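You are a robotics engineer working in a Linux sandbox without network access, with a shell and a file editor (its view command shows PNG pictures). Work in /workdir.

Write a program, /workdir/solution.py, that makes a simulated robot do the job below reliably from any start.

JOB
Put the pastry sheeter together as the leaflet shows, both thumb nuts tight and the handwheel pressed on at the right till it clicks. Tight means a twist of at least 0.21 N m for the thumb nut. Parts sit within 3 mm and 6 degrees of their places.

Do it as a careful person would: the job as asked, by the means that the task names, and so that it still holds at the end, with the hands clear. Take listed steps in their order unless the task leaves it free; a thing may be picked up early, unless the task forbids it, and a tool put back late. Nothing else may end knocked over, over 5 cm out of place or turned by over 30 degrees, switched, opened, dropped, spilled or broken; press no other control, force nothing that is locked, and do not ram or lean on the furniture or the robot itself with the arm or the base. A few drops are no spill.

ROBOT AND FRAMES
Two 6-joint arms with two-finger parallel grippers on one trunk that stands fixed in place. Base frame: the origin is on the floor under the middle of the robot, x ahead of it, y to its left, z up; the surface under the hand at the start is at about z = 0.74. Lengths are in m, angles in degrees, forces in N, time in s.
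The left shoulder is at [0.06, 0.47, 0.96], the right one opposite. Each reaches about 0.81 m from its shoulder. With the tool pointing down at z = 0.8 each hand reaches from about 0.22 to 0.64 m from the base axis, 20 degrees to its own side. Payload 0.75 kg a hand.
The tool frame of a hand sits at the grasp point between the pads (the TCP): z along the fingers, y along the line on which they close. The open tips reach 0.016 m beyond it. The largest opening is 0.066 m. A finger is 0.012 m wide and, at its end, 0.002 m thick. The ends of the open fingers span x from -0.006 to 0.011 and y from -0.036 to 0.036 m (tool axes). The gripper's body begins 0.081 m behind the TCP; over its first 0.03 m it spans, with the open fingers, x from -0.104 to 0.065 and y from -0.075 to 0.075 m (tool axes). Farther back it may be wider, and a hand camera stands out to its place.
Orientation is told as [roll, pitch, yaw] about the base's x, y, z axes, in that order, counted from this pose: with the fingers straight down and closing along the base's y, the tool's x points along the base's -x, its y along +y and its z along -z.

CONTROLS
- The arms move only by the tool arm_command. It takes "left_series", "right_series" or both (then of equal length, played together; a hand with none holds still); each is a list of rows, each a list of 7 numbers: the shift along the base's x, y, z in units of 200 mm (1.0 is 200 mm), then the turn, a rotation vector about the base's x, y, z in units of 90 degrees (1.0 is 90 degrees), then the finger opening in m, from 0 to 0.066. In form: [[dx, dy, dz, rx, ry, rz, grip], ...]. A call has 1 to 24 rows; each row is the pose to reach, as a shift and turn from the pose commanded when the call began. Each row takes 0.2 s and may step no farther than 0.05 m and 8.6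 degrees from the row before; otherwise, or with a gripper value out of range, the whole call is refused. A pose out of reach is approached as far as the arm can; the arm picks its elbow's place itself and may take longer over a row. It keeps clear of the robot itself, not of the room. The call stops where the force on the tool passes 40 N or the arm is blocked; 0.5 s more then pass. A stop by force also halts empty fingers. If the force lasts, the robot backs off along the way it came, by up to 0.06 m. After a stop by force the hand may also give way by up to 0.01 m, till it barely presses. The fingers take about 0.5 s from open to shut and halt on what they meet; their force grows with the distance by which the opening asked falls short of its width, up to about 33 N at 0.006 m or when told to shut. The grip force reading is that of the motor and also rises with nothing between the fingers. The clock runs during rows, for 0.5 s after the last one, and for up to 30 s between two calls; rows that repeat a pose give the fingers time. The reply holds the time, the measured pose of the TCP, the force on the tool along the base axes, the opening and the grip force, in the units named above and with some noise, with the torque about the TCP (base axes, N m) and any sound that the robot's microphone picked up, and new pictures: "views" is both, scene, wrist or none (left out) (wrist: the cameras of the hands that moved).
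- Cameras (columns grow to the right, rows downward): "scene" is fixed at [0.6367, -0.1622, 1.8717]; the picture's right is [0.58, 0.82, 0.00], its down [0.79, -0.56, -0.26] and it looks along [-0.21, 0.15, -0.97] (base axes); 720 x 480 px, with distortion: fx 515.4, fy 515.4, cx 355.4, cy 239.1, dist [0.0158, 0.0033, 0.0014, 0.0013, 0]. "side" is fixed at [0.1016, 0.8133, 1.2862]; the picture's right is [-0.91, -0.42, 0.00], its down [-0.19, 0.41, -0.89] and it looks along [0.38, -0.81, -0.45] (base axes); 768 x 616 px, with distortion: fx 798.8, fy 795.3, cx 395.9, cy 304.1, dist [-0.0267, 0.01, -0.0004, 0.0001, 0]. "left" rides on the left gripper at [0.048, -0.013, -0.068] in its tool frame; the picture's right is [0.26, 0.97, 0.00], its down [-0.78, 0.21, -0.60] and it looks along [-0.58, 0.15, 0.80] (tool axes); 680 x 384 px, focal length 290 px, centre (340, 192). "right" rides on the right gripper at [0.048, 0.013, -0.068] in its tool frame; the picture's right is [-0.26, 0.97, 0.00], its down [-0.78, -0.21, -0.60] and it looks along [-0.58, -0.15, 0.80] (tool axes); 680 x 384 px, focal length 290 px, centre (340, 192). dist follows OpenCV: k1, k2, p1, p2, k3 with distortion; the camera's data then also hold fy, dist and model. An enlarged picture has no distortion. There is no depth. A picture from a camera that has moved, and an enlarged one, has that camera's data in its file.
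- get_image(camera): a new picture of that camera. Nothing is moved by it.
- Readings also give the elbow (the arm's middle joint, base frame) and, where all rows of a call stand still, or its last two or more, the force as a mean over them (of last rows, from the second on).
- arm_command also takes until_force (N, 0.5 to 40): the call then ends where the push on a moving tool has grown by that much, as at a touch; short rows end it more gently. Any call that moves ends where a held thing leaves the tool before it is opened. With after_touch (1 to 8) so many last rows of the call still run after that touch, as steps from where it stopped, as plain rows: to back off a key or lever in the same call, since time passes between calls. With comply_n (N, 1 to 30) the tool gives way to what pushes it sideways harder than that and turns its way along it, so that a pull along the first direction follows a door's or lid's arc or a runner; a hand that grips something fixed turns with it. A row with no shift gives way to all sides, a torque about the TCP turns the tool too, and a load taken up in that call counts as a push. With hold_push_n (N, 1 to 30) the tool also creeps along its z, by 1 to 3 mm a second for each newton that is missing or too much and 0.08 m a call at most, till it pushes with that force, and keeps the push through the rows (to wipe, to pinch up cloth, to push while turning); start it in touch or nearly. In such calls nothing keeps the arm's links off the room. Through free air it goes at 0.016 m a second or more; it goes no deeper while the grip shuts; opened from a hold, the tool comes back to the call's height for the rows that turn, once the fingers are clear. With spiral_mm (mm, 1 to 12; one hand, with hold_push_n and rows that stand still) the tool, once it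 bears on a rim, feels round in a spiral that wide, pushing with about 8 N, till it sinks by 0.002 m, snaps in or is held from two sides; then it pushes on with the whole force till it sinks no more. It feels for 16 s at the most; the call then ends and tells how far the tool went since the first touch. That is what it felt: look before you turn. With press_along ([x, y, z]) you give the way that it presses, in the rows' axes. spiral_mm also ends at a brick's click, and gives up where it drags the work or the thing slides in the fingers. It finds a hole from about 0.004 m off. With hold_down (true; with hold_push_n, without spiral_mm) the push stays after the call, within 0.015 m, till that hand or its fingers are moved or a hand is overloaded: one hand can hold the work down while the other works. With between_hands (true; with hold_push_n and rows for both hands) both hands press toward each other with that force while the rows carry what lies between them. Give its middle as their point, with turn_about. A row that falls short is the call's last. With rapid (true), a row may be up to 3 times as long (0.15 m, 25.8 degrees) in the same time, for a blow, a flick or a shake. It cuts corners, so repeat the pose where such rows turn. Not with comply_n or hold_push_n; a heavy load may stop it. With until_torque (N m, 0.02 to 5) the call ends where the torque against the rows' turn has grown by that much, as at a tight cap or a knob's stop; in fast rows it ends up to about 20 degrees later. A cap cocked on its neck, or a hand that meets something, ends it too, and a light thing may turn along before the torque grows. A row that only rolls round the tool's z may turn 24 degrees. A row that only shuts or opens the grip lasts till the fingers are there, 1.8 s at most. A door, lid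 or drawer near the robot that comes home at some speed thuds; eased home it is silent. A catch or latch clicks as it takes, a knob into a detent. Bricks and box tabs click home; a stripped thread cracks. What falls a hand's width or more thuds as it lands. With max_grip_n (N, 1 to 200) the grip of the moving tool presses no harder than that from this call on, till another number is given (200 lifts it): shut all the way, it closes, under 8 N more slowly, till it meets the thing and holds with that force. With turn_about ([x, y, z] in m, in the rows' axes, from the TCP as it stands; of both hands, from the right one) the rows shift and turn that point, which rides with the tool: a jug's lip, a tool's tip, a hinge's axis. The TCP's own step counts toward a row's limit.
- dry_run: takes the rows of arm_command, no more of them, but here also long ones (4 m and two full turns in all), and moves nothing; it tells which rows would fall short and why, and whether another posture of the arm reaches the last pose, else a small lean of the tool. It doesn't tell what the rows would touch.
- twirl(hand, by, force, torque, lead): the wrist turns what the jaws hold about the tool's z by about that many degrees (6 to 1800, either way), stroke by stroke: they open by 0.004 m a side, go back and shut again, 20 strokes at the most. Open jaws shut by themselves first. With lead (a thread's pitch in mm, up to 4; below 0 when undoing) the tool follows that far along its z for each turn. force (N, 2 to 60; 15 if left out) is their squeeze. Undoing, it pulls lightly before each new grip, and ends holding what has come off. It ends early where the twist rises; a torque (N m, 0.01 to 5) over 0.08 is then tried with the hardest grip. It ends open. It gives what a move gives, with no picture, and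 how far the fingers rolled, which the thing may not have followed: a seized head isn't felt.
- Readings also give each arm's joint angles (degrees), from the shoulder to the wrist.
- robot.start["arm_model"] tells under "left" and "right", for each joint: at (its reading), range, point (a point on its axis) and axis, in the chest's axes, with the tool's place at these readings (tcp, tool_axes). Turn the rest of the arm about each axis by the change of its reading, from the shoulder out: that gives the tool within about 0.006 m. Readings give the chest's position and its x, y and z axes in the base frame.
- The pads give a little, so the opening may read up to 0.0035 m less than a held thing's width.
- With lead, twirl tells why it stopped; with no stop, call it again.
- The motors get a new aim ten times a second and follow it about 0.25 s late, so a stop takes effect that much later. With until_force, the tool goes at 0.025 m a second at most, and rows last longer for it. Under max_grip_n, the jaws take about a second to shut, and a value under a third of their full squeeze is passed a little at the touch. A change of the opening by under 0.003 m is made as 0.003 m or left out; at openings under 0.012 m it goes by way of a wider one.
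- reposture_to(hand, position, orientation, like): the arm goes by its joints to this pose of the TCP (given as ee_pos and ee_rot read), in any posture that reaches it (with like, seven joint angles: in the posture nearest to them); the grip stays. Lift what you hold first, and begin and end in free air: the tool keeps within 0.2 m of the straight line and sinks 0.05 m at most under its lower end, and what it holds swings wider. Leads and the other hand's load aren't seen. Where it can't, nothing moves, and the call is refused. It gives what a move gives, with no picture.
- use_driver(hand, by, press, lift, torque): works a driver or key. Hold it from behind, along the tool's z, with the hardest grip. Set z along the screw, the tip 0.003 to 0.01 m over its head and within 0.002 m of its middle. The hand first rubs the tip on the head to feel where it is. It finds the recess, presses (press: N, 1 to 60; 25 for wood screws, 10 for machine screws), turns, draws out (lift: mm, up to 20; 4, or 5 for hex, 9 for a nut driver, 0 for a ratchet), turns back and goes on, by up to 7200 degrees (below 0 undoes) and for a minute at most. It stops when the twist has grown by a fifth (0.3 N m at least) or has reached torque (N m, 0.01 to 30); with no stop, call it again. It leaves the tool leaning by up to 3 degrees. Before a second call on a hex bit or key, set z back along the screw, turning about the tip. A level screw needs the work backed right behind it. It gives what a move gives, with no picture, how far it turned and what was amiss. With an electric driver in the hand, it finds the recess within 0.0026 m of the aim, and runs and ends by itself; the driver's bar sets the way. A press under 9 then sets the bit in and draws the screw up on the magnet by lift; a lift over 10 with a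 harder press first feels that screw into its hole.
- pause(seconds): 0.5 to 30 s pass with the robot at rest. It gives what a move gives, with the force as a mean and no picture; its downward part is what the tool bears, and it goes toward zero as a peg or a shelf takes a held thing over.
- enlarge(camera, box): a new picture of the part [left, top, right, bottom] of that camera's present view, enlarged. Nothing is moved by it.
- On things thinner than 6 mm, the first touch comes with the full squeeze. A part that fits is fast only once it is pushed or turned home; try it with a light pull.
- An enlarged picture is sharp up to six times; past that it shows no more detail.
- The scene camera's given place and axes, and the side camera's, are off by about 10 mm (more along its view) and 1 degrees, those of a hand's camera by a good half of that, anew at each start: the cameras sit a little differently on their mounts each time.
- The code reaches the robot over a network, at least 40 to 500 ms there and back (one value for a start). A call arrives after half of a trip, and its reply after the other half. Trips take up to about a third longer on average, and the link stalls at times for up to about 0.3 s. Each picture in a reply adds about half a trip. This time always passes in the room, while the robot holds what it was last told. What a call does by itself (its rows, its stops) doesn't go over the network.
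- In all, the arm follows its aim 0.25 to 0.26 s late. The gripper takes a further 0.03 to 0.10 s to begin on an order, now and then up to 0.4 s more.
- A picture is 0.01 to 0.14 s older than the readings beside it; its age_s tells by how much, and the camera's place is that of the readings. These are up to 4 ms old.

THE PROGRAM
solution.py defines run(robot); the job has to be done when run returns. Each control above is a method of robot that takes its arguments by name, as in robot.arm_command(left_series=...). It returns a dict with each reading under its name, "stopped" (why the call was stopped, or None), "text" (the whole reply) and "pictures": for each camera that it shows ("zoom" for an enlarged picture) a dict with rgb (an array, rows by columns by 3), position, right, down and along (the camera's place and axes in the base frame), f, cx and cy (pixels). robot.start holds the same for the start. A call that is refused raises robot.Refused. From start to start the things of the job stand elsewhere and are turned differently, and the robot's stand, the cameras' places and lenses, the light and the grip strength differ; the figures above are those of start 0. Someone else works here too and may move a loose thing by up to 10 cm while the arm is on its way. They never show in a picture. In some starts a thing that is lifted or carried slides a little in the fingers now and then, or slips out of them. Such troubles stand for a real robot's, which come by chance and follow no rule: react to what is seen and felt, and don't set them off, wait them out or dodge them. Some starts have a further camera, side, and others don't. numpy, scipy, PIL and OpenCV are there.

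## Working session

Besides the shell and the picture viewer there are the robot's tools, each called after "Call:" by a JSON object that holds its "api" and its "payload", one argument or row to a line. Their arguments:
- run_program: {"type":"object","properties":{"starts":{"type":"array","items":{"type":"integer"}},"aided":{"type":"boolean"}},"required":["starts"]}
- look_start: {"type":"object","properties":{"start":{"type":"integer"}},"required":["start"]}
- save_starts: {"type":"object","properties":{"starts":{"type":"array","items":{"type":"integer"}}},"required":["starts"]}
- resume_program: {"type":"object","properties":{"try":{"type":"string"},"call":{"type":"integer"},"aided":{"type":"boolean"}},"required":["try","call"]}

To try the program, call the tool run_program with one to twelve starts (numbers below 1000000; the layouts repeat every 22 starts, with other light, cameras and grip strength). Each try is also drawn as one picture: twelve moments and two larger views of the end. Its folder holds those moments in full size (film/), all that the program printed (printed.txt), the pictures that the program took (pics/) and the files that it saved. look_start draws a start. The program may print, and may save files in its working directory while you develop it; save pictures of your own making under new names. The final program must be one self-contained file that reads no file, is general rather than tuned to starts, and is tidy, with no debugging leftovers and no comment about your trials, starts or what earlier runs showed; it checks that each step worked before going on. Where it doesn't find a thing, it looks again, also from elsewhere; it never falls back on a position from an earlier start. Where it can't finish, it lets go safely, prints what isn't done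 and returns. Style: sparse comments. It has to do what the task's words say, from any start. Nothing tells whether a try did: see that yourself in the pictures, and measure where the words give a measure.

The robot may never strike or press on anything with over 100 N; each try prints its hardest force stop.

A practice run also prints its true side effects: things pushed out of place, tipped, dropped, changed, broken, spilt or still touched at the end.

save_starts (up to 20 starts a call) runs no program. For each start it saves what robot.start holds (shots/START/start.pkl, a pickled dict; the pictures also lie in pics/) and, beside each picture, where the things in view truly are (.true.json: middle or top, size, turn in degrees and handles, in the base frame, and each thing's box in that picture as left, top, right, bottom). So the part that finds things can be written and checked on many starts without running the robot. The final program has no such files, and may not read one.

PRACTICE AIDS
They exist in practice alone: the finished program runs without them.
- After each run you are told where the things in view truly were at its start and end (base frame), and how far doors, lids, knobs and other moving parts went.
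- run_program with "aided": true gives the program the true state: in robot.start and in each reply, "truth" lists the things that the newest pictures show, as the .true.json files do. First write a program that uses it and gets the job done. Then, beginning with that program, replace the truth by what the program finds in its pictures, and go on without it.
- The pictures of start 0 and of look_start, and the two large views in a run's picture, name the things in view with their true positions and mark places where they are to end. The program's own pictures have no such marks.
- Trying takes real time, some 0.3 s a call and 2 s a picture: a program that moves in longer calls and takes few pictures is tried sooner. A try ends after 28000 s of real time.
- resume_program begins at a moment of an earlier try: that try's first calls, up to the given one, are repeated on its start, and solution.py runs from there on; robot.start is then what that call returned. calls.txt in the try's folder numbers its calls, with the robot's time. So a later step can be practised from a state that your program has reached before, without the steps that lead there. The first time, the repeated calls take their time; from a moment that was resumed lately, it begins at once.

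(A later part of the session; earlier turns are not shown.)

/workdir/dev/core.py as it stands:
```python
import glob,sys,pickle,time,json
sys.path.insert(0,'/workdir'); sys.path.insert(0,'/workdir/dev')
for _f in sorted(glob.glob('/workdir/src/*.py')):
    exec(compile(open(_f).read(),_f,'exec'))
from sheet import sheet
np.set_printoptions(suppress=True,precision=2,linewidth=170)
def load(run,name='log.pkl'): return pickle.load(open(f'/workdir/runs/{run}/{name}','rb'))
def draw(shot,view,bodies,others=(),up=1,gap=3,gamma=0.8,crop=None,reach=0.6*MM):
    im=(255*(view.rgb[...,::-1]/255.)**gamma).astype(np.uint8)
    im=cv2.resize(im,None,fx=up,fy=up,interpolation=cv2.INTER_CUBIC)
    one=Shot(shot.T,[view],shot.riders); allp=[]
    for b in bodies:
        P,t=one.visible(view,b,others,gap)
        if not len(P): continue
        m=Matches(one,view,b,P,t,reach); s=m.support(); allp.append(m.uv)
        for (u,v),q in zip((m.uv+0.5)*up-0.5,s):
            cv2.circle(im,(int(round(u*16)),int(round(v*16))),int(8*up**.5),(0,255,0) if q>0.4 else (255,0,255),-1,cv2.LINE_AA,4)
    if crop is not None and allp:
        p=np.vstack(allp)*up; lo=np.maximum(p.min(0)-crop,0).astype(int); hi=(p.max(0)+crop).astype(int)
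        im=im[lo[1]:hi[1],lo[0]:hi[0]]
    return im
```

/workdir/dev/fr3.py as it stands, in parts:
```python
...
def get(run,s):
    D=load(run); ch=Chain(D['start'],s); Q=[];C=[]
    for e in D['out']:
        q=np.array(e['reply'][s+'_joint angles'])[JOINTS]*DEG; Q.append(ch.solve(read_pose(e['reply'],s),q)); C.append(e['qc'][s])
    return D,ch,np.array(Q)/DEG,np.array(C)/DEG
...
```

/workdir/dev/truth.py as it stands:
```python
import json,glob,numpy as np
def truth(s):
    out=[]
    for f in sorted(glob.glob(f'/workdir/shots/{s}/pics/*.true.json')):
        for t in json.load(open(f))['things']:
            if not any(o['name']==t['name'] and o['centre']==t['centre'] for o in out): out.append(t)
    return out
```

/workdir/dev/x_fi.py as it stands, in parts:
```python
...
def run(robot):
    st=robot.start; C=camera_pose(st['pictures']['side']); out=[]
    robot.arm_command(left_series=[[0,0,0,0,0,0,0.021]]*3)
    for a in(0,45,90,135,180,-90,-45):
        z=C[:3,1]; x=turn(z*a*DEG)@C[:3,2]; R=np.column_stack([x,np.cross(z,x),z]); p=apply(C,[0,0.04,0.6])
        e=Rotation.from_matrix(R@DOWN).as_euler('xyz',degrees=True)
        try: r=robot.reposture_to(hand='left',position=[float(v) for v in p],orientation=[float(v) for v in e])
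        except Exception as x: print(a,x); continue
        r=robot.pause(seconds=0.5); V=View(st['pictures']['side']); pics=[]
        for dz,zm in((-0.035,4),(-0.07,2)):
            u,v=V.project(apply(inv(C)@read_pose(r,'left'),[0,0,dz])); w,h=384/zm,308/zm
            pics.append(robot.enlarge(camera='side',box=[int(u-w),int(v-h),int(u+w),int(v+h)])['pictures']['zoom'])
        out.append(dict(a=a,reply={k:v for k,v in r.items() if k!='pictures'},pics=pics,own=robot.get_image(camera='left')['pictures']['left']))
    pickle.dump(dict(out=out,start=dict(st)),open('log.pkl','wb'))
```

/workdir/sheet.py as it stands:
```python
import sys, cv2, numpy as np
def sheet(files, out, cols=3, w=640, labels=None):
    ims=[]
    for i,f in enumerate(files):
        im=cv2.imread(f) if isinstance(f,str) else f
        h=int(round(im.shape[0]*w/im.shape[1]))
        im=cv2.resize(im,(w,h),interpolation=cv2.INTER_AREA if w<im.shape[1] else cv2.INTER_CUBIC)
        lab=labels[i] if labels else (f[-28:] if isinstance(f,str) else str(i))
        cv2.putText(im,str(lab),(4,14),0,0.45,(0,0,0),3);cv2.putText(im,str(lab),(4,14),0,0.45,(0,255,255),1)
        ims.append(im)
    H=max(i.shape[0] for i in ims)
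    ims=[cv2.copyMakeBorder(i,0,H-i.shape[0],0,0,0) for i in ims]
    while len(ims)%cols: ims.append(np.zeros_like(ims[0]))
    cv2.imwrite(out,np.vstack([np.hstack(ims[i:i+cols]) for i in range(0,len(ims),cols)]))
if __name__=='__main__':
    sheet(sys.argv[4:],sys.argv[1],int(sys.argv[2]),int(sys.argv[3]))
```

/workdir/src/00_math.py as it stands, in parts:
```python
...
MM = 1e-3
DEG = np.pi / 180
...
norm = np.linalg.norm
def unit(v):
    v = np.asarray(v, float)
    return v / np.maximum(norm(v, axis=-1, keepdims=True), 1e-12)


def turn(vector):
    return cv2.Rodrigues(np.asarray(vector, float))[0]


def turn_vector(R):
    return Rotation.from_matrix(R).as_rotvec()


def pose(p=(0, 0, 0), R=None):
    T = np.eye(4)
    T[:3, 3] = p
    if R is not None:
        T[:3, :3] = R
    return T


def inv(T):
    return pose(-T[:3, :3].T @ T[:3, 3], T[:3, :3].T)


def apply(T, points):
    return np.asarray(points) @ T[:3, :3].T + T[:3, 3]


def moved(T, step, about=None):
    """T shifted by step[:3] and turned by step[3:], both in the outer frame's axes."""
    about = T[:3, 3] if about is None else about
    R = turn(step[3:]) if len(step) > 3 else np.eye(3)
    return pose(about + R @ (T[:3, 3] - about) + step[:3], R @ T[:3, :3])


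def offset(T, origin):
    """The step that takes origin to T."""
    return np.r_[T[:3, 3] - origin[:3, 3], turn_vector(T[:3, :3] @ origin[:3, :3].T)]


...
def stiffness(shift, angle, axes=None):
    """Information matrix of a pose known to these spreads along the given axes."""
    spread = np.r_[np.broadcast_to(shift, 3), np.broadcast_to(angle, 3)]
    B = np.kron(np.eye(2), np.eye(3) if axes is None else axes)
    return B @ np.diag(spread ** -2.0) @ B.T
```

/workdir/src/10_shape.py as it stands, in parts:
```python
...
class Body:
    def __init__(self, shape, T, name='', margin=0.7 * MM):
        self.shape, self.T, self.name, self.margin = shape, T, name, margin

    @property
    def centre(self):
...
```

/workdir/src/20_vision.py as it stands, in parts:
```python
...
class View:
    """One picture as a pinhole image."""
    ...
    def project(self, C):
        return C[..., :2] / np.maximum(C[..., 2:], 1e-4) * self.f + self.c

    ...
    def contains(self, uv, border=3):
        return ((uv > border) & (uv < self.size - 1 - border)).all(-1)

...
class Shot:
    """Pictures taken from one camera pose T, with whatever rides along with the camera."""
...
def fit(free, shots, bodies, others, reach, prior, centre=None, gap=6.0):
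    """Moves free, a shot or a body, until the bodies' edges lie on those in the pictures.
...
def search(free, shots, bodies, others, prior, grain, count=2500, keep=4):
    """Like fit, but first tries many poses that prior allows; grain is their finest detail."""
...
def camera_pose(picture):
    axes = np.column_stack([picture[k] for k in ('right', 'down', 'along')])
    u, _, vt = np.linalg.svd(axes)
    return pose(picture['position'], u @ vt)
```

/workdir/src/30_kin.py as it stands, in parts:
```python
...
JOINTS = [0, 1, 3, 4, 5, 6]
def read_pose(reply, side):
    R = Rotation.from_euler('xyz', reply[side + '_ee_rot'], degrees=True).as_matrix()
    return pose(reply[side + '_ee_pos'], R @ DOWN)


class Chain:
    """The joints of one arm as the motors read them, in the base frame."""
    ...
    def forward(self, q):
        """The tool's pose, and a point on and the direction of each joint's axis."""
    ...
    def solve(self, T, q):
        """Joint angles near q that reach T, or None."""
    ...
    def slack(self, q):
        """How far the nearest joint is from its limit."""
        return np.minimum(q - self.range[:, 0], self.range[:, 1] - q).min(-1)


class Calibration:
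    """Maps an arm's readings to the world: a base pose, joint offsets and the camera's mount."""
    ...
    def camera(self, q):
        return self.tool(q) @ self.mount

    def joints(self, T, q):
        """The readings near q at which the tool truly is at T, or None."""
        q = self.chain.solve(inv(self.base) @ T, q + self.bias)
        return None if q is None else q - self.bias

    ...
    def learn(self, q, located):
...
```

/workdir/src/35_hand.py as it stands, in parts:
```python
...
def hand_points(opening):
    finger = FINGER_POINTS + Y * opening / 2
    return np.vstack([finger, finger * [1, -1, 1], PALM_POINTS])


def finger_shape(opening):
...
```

View /workdir/v/a.png

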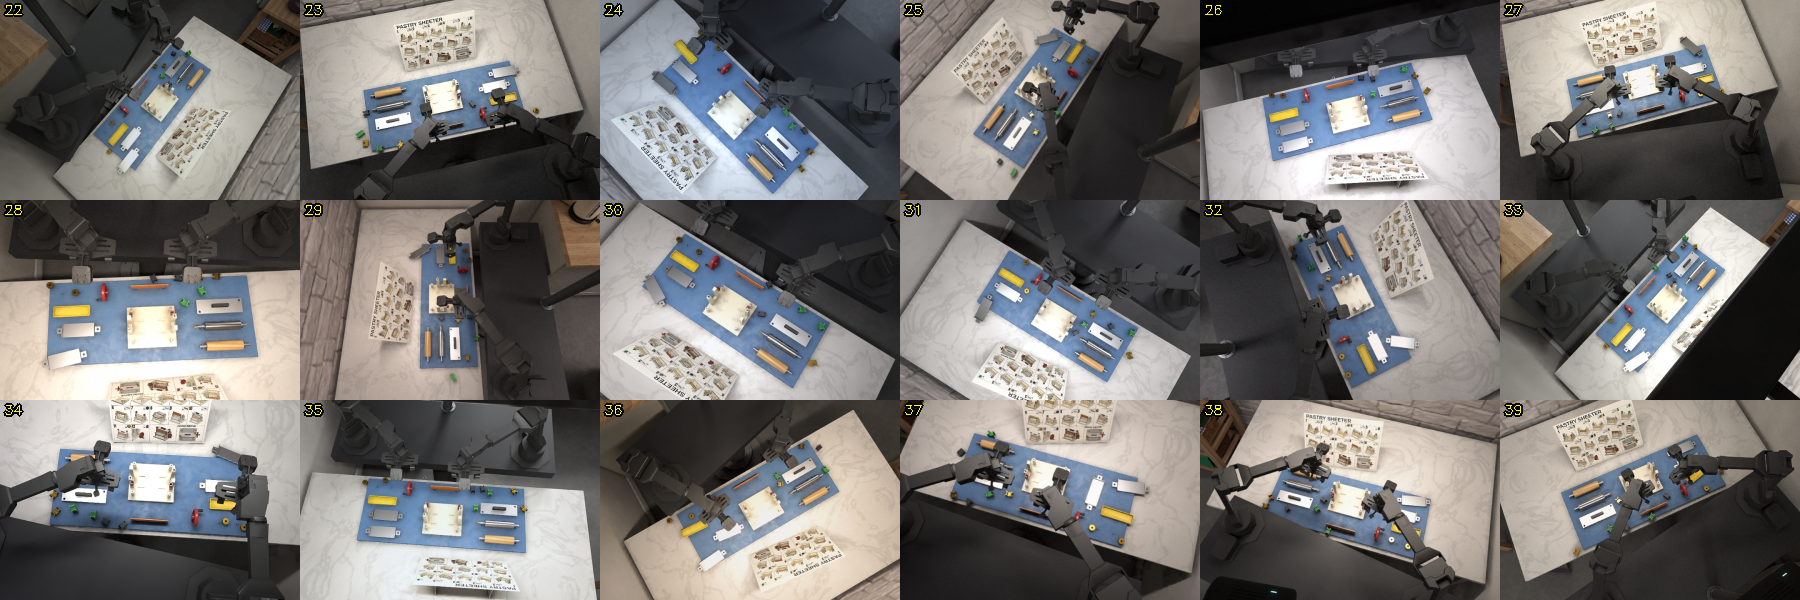

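```bash
cd /workdir && cat > src/50_terrain.py <<'EOF'
# ---------------------------------------------------------------- free space

MARGINS = np.array([1, 2.5, 5, 10]) * MM
CORNER, CELLS = np.array([-330, -760]), np.array([760, 1520])


def relief(body):
    """The body's heights on a millimetre grid, grown by each margin, and the grid's first cell."""
    key = body.T.tobytes()
    if body.relief is None or body.relief[0] != key:
        def cells(points, border):
            xy = apply(body.T, points)[:, :2] / MM - CORNER
            return [np.clip(v, 0, CELLS).astype(int) for v in (xy.min(0) - border, xy.max(0) + border + 1)]

        low, high = cells(body.shape.vertices, 12)
        height = np.full(np.maximum(high - low, 1), -1, np.float32)
        for planes, corners in zip(body.shape.planes, body.shape.corners):
            a, b = cells(corners, 1)
            n = planes[:, :3] @ body.T[:3, :3].T
            rise = np.where(np.abs(n[:, 2]) < 1e-5, 1e-5, n[:, 2])
            xy = (np.mgrid[a[0]:b[0], a[1]:b[1]].transpose(1, 2, 0) + CORNER) * MM
            z = -(xy @ n[:, :2].T + planes[:, 3] - n @ body.T[:3, 3]) / rise
            top, bottom = z[..., rise > 0].min(-1), z[..., rise < 0].max(-1)
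            patch = height[a[0] - low[0]:b[0] - low[0], a[1] - low[1]:b[1] - low[1]]
            np.maximum(patch, np.where(top >= bottom, top, -1), out=patch)
        grown = []
        for margin in MARGINS:
            r = np.arange(-int(margin / MM), int(margin / MM) + 1)
            disc = (np.hypot(*np.meshgrid(r, r)) <= margin / MM).astype(np.uint8)
            grown.append(cv2.dilate(height, disc) + np.float32(margin))
        body.relief = key, low, np.array(grown)[:, :high[0] - low[0], :high[1] - low[1]]
    return body.relief[1:]


class Terrain:
    """What stands on the bench, as seen from straight above."""

    def __init__(self, bodies):
        self.heights = np.empty((len(MARGINS), *CELLS), np.float32)
        self.heights[:] = (BENCH + MARGINS)[:, None, None]
        for body in bodies:
            (i, j), grown = relief(body)
            patch = self.heights[:, i:i + grown.shape[1], j:j + grown.shape[2]]
            np.maximum(patch, grown, out=patch)

    def headroom(self, points):
        """For each margin, how far the lowest of the points is above the obstacles."""
        i, j = np.clip(points[..., :2] / MM - CORNER + 0.5, 0, CELLS - 1).astype(int).reshape(-1, 2).T
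        return (points[..., 2].ravel() - self.heights[:, i, j]).min(1)

    def clearance(self, points):
        """The number of margins by which the points are clear."""
        return int((self.headroom(points) >= 0).sum())


EOF
cat > src/60_arm.py <<'EOF'
# ---------------------------------------------------------------- one arm

class Trouble(Exception):
    """A step did not go as planned."""


class Arm:
    """Moves the tool to world poses, making up for the sag and dead band of each joint."""

    BAND = np.array([0.17, 1.13, 0.44, 0.18, 0.28, 0.2]) * DEG
    PARKED = np.array([-30, -40, 130, 0, 65, 0]) * DEG

    def __init__(self, robot, side, base):
        start = robot.start
        self.robot, self.side, self.chain = robot, side, Chain(start, side)
        self.nominal = inv(read_pose(start, side)) @ camera_pose(start['pictures'][side])
        self.model = Calibration(self.chain, base, self.nominal)
        self._read(start)
        self.aim, self.grip, self.squeeze = self.q.copy(), WIDE, 200
        self.sag, self.band = np.zeros(6), self.BAND.copy()
        self.unsure = np.array([np.diag([(0.8 * b) ** 2, (0.25 * b) ** 2]) for b in self.BAND])
        self.fix, self.load = np.eye(4), None

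    def _read(self, reply):
        q = np.array(reply[self.side + '_joint angles'])[JOINTS] * DEG
        finer = self.chain.solve(read_pose(reply, self.side), q)
        self.q = q if finer is None or np.abs(finer - q).max() > 2 * DEG else finer
        self.opening, self.reply = reply[self.side + '_opening'], reply

    @property
    def tool(self):
        return self.fix @ self.model.tool(self.q)

    @property
    def parked(self):
        return np.abs(self.q - self.PARKED).max() < 8 * DEG

    def postures(self, poses):
        """Readings for many tool poses, and the cost of working in each; inf where it can't."""
        q, bend = self.chain.postures(inv(self.fix @ self.model.base) @ poses)
        q = q - self.model.bias
        strain = np.array([(55 - bend / DEG) / 20, (30 - q[:, 4] / DEG) / 12, (np.abs(q[:, 3]) / DEG - 70) / 30,
                           (20 - self.chain.slack(q) / DEG) / 10, (bend / DEG - 115) / 10])
        able = (bend > 15 * DEG) & (q[:, 4] > 10 * DEG) & (np.abs(q[:, 3]) < 125 * DEG) \
            & (self.chain.slack(q) > 4 * DEG)
        return q, np.where(able, (np.maximum(strain, 0) ** 2).sum(0), np.inf)

    def forearm(self, T):
        """Points under the forearm when the tool is at T."""
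        wrist, shoulder = apply(T, -0.2 * Z), apply(self.model.base, self.chain.points[1])
        beside = 0.03 * unit(np.cross(Z, shoulder - wrist))
        line = wrist + np.outer(np.arange(0, 0.3, 0.012), unit(shoulder - wrist)) - 0.035 * Z
        return np.vstack([line - beside, line, line + beside])

    def outline(self, T, opening):
        """Points all over the hand, its load and the forearm."""
        points = [apply(T, hand_points(opening)), self.forearm(T)]
        if self.load:
            points.append(apply(T @ self.load.T, self.load.kind.skin))
        return np.vstack(points)

    def send(self, aims, grips, **options):
        """Plays commanded joint angles and openings, a row each."""
        aims, grips = list(aims), list(grips)
        while aims:
            origin, steps = self.chain.forward(self.aim)[0], [np.zeros(6)]
            for q in aims[:24]:
                step = offset(self.chain.forward(q)[0], origin)
                if norm(step[3:] - steps[-1][3:]) > 8.4 * DEG and len(steps) > 1:
                    break
                steps.append(step)
            rows = [[*map(float, s[:3] / 0.2), *map(float, s[3:] / (90 * DEG)), float(np.clip(g, 0, WIDE))]
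                    for s, g in zip(steps[1:], grips)]
            self._read(self.robot.arm_command(**{self.side + '_series': rows}, **options))
            self.aim, self.grip = aims[len(rows) - 1], grips[len(rows) - 1]
            aims, grips = aims[len(rows):], grips[len(rows):]
            if self.reply['stopped']:
                self.aim = self.q.copy()
                raise Trouble(f'the {self.side} arm was stopped: {self.reply["stopped"]}')

    def leads(self, path, pace):
        """The commands that pull the joints along a path of readings, and the way each last moved."""
        aims, ways = [self.aim], None
        for a, b in zip(path, path[1:]):
            way = np.sign(b - a) * (np.abs(b - a) > 0.01 * DEG)
            if ways is None or (way != ways).any():
                aims += self._divide(aims[-1], a - self.sag + 0.85 * way * self.band, 0.04)
            aims += self._divide(aims[-1], b - self.sag + way * self.band, pace)
            ways = way
        return aims[1:], ways

    def _divide(self, a, b, pace):
        poses = [self.chain.forward(q)[0] for q in np.linspace(a, b, 5)]
        steps = np.array([offset(B, A) for A, B in zip(poses, poses[1:])])
        rows = 4 * max(norm(steps[:, :3], axis=1).max() / pace, norm(steps[:, 3:], axis=1).max() / (7.8 * DEG))
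        return list(np.linspace(a, b, int(rows) + 2)[1:])

    def follow(self, path, pace, grip=None, free=True):
        """Goes through the readings in path; a free move, with no contact, teaches the friction model."""
        before, last = self.q, path[-2] if len(path) > 1 else self.q
        aims, ways = self.leads([self.q, *path], pace)
        self.send(aims, [self.grip if grip is None else grip] * len(aims))
        if free:
            self._learn(ways * ((self.q - last) * ways > 0.03 * DEG), np.abs(self.q - before).max())

    def _learn(self, ways, travel):
        drift = min(travel / (30 * DEG), 1) * 0.4 * self.BAND + 0.02 * DEG
        self.unsure += drift[:, None, None] ** 2 * np.diag([1, 0.15])
        for i in np.flatnonzero(ways):
            h = np.array([1, -ways[i]])
            gain = self.unsure[i] @ h / (h @ self.unsure[i] @ h + (0.09 * DEG) ** 2)
            surprise = np.clip(self.q[i] - self.aim[i] - h @ [self.sag[i], self.band[i]], -1.5 * DEG, 1.5 * DEG)
            self.sag[i] += gain[0] * surprise
            self.band[i] = np.clip(self.band[i] + gain[1] * surprise, 0.4 * self.BAND[i], 2 * self.BAND[i])
            self.unsure[i] -= np.outer(gain, h @ self.unsure[i])

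    def trace(self, poses):
        """Readings along straight lines from the tool through the poses."""
        path, last = [self.q], self.tool
        for T in poses:
            step = offset(T, last)
            count = int(max(norm(step[:3]) / 0.02, norm(step[3:]) / (7 * DEG))) + 1
            for share in np.arange(1, count + 1) / count:
                q = self.model.joints(inv(self.fix) @ moved(last, step * share), path[-1])
                if q is None or self.chain.slack(q) < 2 * DEG or np.abs(q - path[-1]).max() > 40 * DEG:
                    raise Trouble(f'the {self.side} arm cannot go straight there')
                path.append(q)
            last = T
        return path[1:]

    def line(self, *poses, pace=0.011, grip=None, free=True):
        self.follow(self.trace(poses), pace, grip, free)

    def reach(self, T, tolerance, tries=3, grip=None):
        """Goes straight to T through free air and corrects until it is within tolerance."""
        for _ in range(tries):
            error = offset(T, self.tool)
            if norm(error[:3]) + 0.03 * norm(error[3:]) < tolerance and grip in (None, self.grip):
                break
            self.line(T, grip=grip)
        return norm(offset(T, self.tool)[:3])

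    def travel(self, goal, terrain, grip=None):
        """Swings to the readings goal, rising at the shoulder as far as the obstacles ask."""
        self.fix = np.eye(4)
        opening = max(self.opening, grip or 0)
        up = -np.eye(6)[1] * DEG
        count = int(np.abs(goal - self.q).max() / (2.5 * DEG)) + 3
        shares, lifts = np.linspace(0, 1, count), np.zeros(count)
        for k, share in enumerate(shares):
            q = self.q + share * (goal - self.q)
            spare = min(0.012, 0.02 * np.abs(goal - self.q).max() * min(share, 1 - share) / (6 * DEG) - 0.008)
            while terrain.headroom(self.outline(self.model.tool(q + lifts[k] * up), opening))[-1] < spare:
                lifts[k] += 1.5
                if lifts[k] > 60:
                    raise Trouble(f'no free way for the {self.side} arm')
        lifts = np.maximum(lifts, np.maximum(np.r_[lifts[1:], 0], np.r_[0, lifts[:-1]]))
        ramps = np.array([(a, b) for a in range(0, 64, 1) for b in range(0, 64, 1)])
        fits = (ramps[:, :1] + np.outer(ramps[:, 1] - ramps[:, 0], shares) >= lifts).all(1)
        first, last = min(ramps[fits], key=lambda r: r @ r)
        path = [self.q + first * up] * (2 if first else 0) + [goal + last * up] * (2 if last else 0)
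        self.follow(path + [goal], 0.04, grip)

    def go(self, T, terrain, grip=None):
        self.fix = np.eye(4)
        q, cost = self.postures(T[None])
        if np.isinf(cost[0]):
            raise Trouble(f'out of reach for the {self.side} arm')
        self.travel(self.model.joints(T, q[0]) if cost[0] < 1 else q[0], terrain, grip)

    def set_grip(self, opening, squeeze=None):
        options = {}
        if squeeze not in (None, self.squeeze):
            self.squeeze, options = squeeze, {'max_grip_n': squeeze}
        self.send([self.aim] * 2, [opening] * 2, **options)

    def riders(self):
        back = inv(self.model.mount)
        bodies = [Body(finger_shape(self.opening), back, 'fingers', 1.5 * MM)]
        return bodies + ([Body(self.load.shape, back @ self.load.T, 'load', 1.5 * MM)] if self.load else [])

    def shoot(self, *targets):
        """A picture from the hand, and a closer one of each group of world points."""
        picture = self.robot.get_image(camera=self.side)['pictures'][self.side]
        q = self.chain.solve(camera_pose(picture) @ inv(self.nominal), self.q)
        self.q = self.q if q is None else q
        shot = Shot(self.tool @ self.model.mount, [View(picture)], self.riders())
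        for points in targets:
            shot.views += close_up(self.robot, self.side, shot, points)
        return shot

    def sight(self, shot, landmarks, others, fresh=False):
        """Finds the camera among the landmarks, and corrects the arm's model by it."""
        shot.T = self.model.camera(self.q)
        doubt = self.model.doubt(self.q)
        slopes = np.hstack([np.eye(3), np.cross(np.eye(3), -shot.T[:3, 3]).T])
        wrong = np.sqrt(np.linalg.eigvalsh(slopes @ doubt @ slopes.T)[-1])
        prior = np.linalg.inv(doubt * 1.5 + np.diag(np.repeat([1.0 * MM, 0.3 * DEG], 3) ** 2))
        if wrong > 2 * MM or fresh:
            located = search(shot, [shot], landmarks, others, prior, np.clip(wrong / 6, 1.5 * MM, 4 * MM))
        else:
            located = fit(shot, [shot], landmarks, others, 2.5 * MM, prior)
        log(f'  sight {self.side} wrong {wrong/MM:.1f} score {located.score:.2f} n {located.count}', #DBG
            offset(shot.T, self.model.camera(self.q)) / UNITS) #DBG
        keep('sight', shot, landmarks, others) #DBG
        if located.score < 0.4 or located.count < 40:
            shot.T = self.tool @ self.model.mount
            return False
        if not self.load:
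            self.model.learn(self.q, located)
        self.fix = shot.T @ inv(self.model.camera(self.q))
        return True


def close_up(robot, camera, shot, points):
    """An enlarged view that shows the world points, unless it would show hardly more detail."""
    wide = shot.views[0]
    uv = np.clip(wide.project(apply(inv(shot.T), points)), 0, wide.size)
    share = max(((np.ptp(uv, axis=0) + 24) / wide.size).max(), 0.2)
    if share > 0.7:
        return []
    half = share * wide.size / 2
    centre = np.clip((uv.min(0) + uv.max(0)) / 2, half, wide.size - half)
    box = [int(round(v)) for v in (*(centre - half), *(centre + half))]
    return [View(robot.enlarge(camera=camera, box=box)['pictures']['zoom'])]


EOF
python3 - <<'EOF'
import re
p='/workdir/src/10_shape.py'; s=open(p).read()
s=s.replace("""        self.shape, self.T, self.name, self.margin = shape, T, name, margin
""","""        self.shape, self.T, self.name, self.margin = shape, T, name, margin
        self.relief = None
""")
open(p,'w').write(s)
EOF
cat > src/05_dbg.py <<'EOF'
import pickle, time, os #DBG
np.set_printoptions(suppress=True, precision=2, linewidth=170) #DBG
UNITS = np.repeat([MM, DEG], 3) #DBG
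DEV = {'on': False, 'n': 0, 't0': time.time(), 'robot': None} #DBG
def log(*a): #DBG
    if DEV['on']: #DBG
        with open('log.txt', 'a') as f: print(f"[{time.time()-DEV['t0']:4.0f} c{getattr(DEV['robot'],'calls',0)} k{DEV['n']}]", *a, file=f) #DBG
    elif DEV.get('echo'): print(*a) #DBG
def keep(tag, shot, bodies, others=()): #DBG
    if not DEV['on']: return #DBG
    os.makedirs('keep', exist_ok=True); DEV['n'] += 1 #DBG
    def pack(b): return (b.kind.name if hasattr(b, 'kind') else b.name, b.T.copy(), b.margin, b.shape.corners if b.name in ('fingers', 'load') else None) #DBG
    views = [(cv2.imencode('.jpg', v.rgb[..., ::-1], [1, 97, cv2.IMWRITE_JPEG_SAMPLING_FACTOR, cv2.IMWRITE_JPEG_SAMPLING_FACTOR_444])[1], v.f, v.c) for v in shot.views] #DBG
    pickle.dump(dict(tag=tag, T=shot.T.copy(), views=views, riders=[pack(b) for b in shot.riders], bodies=[pack(b) for b in bodies], others=[pack(b) for b in others]), open(f"keep/{DEV['n']:03d}.pkl", 'wb')) #DBG
EOF
cat > src/70_find.py <<'EOF'
# ---------------------------------------------------------------- finding things

MAT_TOP = 0.755


def plan_view(shot, view, xs, ys, z):
    """The picture as a map of the level z, with rows along xs, and which of its cells are in view."""
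    grid = np.stack(np.broadcast_arrays(xs[:, None], ys[None], z), -1)
    C = apply(inv(shot.T), grid)
    uv = view.project(C).astype(np.float32)
    return cv2.remap(view.rgb, uv, None, cv2.INTER_LINEAR).astype(np.float32), view.contains(uv) & (C[..., 2] > 0)


def find_mat(shot):
    """The world's pose in the frame of shot, whose z is the base's, from the blue of the mat."""
    cell = 5 * MM
    xs, ys = np.arange(-0.1, 1.1, cell), np.arange(-0.9, 0.9, cell)
    image, seen = plan_view(shot, shot.views[0], xs, ys, MAT_TOP)
    bright = image.min(2)
    white = np.median(image[seen & (bright >= np.percentile(bright[seen], 80))], axis=0)
    r, g, b = ((image + 8) / white).transpose(2, 0, 1)
    blue = (b > 1.3 * r) & (b > 1.08 * g) & (b > 0.25)
    votes = (seen * (blue - 0.6 * (~blue & (b > 0.55)) - 0.1 * ~blue)).astype(np.float32)
    size = tuple(round((high - low) * MM / cell) | 1 for low, high in (MAT_Y, MAT_X))
    best = 0, None
    for angle in np.arange(-60, 61):
        M = cv2.getRotationMatrix2D((len(ys) / 2, len(xs) / 2), angle, 1)
        level = cv2.warpAffine(votes, M, votes.shape[::-1], flags=cv2.WARP_INVERSE_MAP | cv2.INTER_LINEAR)
        _, share, _, (j, i) = cv2.minMaxLoc(cv2.blur(level, size, borderType=cv2.BORDER_CONSTANT))
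        if share > best[0]:
            y, x = M @ [j, i, 1] * cell + [ys[0], xs[0]]
            best = share, pose([x, y, MAT_TOP], turn(-Z * angle * DEG)) @ at(-np.mean(MAT_X), 0, 0)
    return best[1] if best[0] > 0.1 else None


EOF
cat >> dev/core.py <<'EOF'
from truth import truth
def start(s): return pickle.load(open(f'/workdir/shots/{s}/start.pkl','rb'))
def true_world(things):
    g=[t for t in things if t['name']=='finger guard'][0]; R=turn(Z*(g['yaw']+90)*DEG)
    return pose(np.r_[g['centre'][:2],0.755]+R@X*0.170,R)
EOF
cat > dev/t_mat.py <<'EOF'
from core import *
for s in range(40):
    st=start(s); p=st['pictures']['scene']; sh=Shot(camera_pose(p),[View(p)]); t=time.time()
    W=find_mat(sh); tr=truth(s); Wt=true_world(tr)
    ro=[t for t in tr if t['name']=='steel roller'][0]; wh=[t for t in tr if t['name']=='handwheel'][0]
    print(s,(offset(W,Wt)/UNITS)[[0,1,5]].round(0),f'{time.time()-t:.2f}' if 0 else '',round(ro['yaw']-turn_vector(Wt[:3,:3])[2]/DEG),round(wh['yaw']-ro['yaw']),end=' | ' if s%3<2 else '\n')
EOF
cd dev && OMP_NUM_THREADS=1 python3 t_mat.py
```

```text
0 [-4.  4. 21.]  0 0 | 1 [-6. -5.  0.]  0 0 | 2 [ 6. -7.  4.]  0 0
3 [36. 38. 15.]  0 0 | 4 [-10.   4. -16.]  0 0 | 5 [  8. -26. -14.]  0 0
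6 [-10. -29.  -8.]  0 0 | 7 [10.  2. -3.]  0 0 | 8 [-6.  7.  4.]  0 0
9 [12. 11. -5.]  0 0 | 10 [ -6. -15. -11.]  0 0 | 11 [ 0. 13.  4.]  0 0
12 [ 17. -23. -18.]  0 0 | 13 [-25. -22.  -3.]  0 0 | 14 [ 5. 13. 28.]  0 1
15 [-20. -10.  -5.]  0 0 | 16 [  3.  -5. -17.]  0 0 | 17 [-16.   8.  19.]  0 0
18 [-18.  34.  20.]  0 0 | 19 [-10.   7.   3.]  0 0 | 20 [-5. 30. 29.]  0 0
21 [-16.  -2.   7.]  0 0 | 22 [-15.   3.  22.]  0 0 | 23 [15. 10.  1.]  0 0
24 [-4.  6.  6.]  0 0 | 25 [-11.  -1.  16.]  0 0 | 26 [-12.  -4. -17.]  0 0
27 [  0.  -8. -15.]  0 0 | 28 [ 14. -12.  -8.]  0 0 | 29 [15. 22. -3.]  0 0
30 [-11.   8.   5.]  0 0 | 31 [ -8. -11.  -6.]  0 0 | 32 [-29.   1. -12.]  0 0
33 [20.  2.  4.]  0 0 | 34 [ 15. -13. -18.]  0 0 | 35 [ 15. -24.  -2.]  0 0
36 [-8. 26. 27.]  0 1 | 37 [ -2. -18.  -7.]  0 0 | 38 [  2.  -2. -18.]  0 0
39 [-15.   6.  18.]  0 0 | 
```

```bash
cd /workdir && sed -i 's/turn(-Z \* angle \* DEG)) @ at(-np.mean/turn(Z * angle * DEG)) @ at(-np.mean/' src/70_find.py && cat >> src/70_find.py <<'EOF'
def locate_scene(shot, others=()):
    """Settles a fixed camera whose pose is off by a little, mostly by a turn about itself."""
    axes = shot.T[:3, :3]
    about_mat = np.eye(6)
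    about_mat[:3, 3:] = np.cross(np.eye(3), -shot.T[:3, 3]).T
    prior = about_mat.T @ stiffness([6 * MM, 6 * MM, 12 * MM], 1.0 * DEG, axes) @ about_mat
    return search(shot, [shot], [FRAME, MAT], others, prior, 5 * MM, 1500)


EOF
cat > dev/t_mat.py <<'EOF'
from core import *
out={}; ims=[]
for s in range(40):
    st=start(s); p=st['pictures']['scene']; sh=Shot(camera_pose(p),[View(p)]); t=time.time()
    W=find_mat(sh); tr=truth(s); Wt=true_world(tr); sh.T=inv(W)@sh.T; T0=sh.T.copy()
    f=locate_scene(sh); out[s]=sh.T
    print(s,(offset(W,Wt)/UNITS)[[0,1,5]].round(0),f'{f.score:.2f} {time.time()-t:.1f}s',(apply(sh.T@inv(T0),[0,0,0])/MM).round(0),end=' | ' if s%3<2 else '\n')
    if s in(23,25,33,34,37,38): ims.append(draw(sh,sh.views[0],[FRAME,MAT],crop=10))
pickle.dump(out,open('scene_T.pkl','wb')); sheet(ims,'../v/a.png',3,560)
EOF
cd dev && OMP_NUM_THREADS=1 python3 t_mat.py
```

```text
0 [-4. -8.  1.] 0.69 0.8s [-1. -1.  3.] | 1 [-6. -5.  0.] 0.58 0.7s [  1.   4. -21.] | 2 [ 6. -9.  0.] 0.59 0.7s [-1. -6.  9.]
3 [36. 29.  1.] 0.58 0.7s [  4.  -5. -23.] | 4 [-10.  13.   0.] 0.60 0.8s [-7. -1.  7.] | 5 [  8. -17.   0.] 0.52 0.8s [-1. -3. -2.]
6 [-10. -24.   0.] 0.58 0.8s [-3. -2. -8.] | 7 [10.  3. -1.] 0.61 0.9s [ -0.   1. -23.] | 8 [-6.  4.  0.] 0.61 0.8s [ 0. -4. -3.]
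9 [12. 13. -1.] 0.62 0.8s [ 2.  6. 12.] | 10 [-6. -9. -1.] 0.58 0.8s [-5.  2. -2.] | 11 [ 0. 11.  0.] 0.61 0.8s [-1.  3. -4.]
12 [ 17. -12.   0.] 0.65 0.8s [-2. -1. -6.] | 13 [-25. -19.   1.] 0.48 0.8s [-3. -1. -4.] | 14 [ 5. -4.  0.] 0.57 0.7s [ -2. -14.  24.]
15 [-20.  -8.  -1.] 0.57 0.7s [-0. -1. -5.] | 16 [ 3.  5. -1.] 0.61 0.8s [-6.  1. 18.] | 17 [-16.  -4.  -1.] 0.50 0.6s [  4.   2. -15.]
18 [-18.  22.   0.] 0.61 0.5s [ 1.  2. -1.] | 19 [-10.   5.   1.] 0.66 0.6s [-2.  1. -6.] | 20 [-5. 12. -1.] 0.61 0.6s [  0.   0. -12.]
21 [-16.  -7.  -1.] 0.56 0.6s [-4. -3.  3.] | 22 [-15. -10.   0.] 0.65 0.4s [ 1. -3. 14.] | 23 [15.  9. -1.] 0.58 0.6s [ 11.   8. -31.]
24 [-4.  1. -2.] 0.51 0.5s [ -2.   4. -19.] | 25 [-11. -10.   0.] 0.58 0.6s [ 0. -1. -4.] | 26 [-12.   7.   1.] 0.68 0.5s [-2. -1. -8.]
27 [0. 1. 1.] 0.57 0.6s [-5.  2.  6.] | 28 [14. -7.  0.] 0.60 0.4s [ -4.   5. -28.] | 29 [15. 23. -1.] 0.61 0.7s [-0.  2.  4.]
30 [-11.   4.  -1.] 0.61 0.7s [ -5.  -0. -18.] | 31 [-8. -8.  0.] 0.60 0.6s [  1.  -2. -10.] | 32 [-29.   8.   0.] 0.54 0.6s [-1.  1. -1.]
33 [20.  0.  0.] 0.64 0.6s [-0.  0.  5.] | 34 [15. -2.  0.] 0.64 0.6s [  1.   4. -15.] | 35 [ 15. -22.   0.] 0.67 0.7s [ -4.  -4. -24.]
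36 [-8. 10.  1.] 0.58 0.6s [ 0.  0. -4.] | 37 [ -2. -13.   1.] 0.56 0.5s [-0. -4.  1.] | 38 [2. 9. 0.] 0.49 0.5s [  1.   1. -27.]
39 [-15.  -5.   0.] 0.55 0.7s [-1.  2.  0.] | 
```

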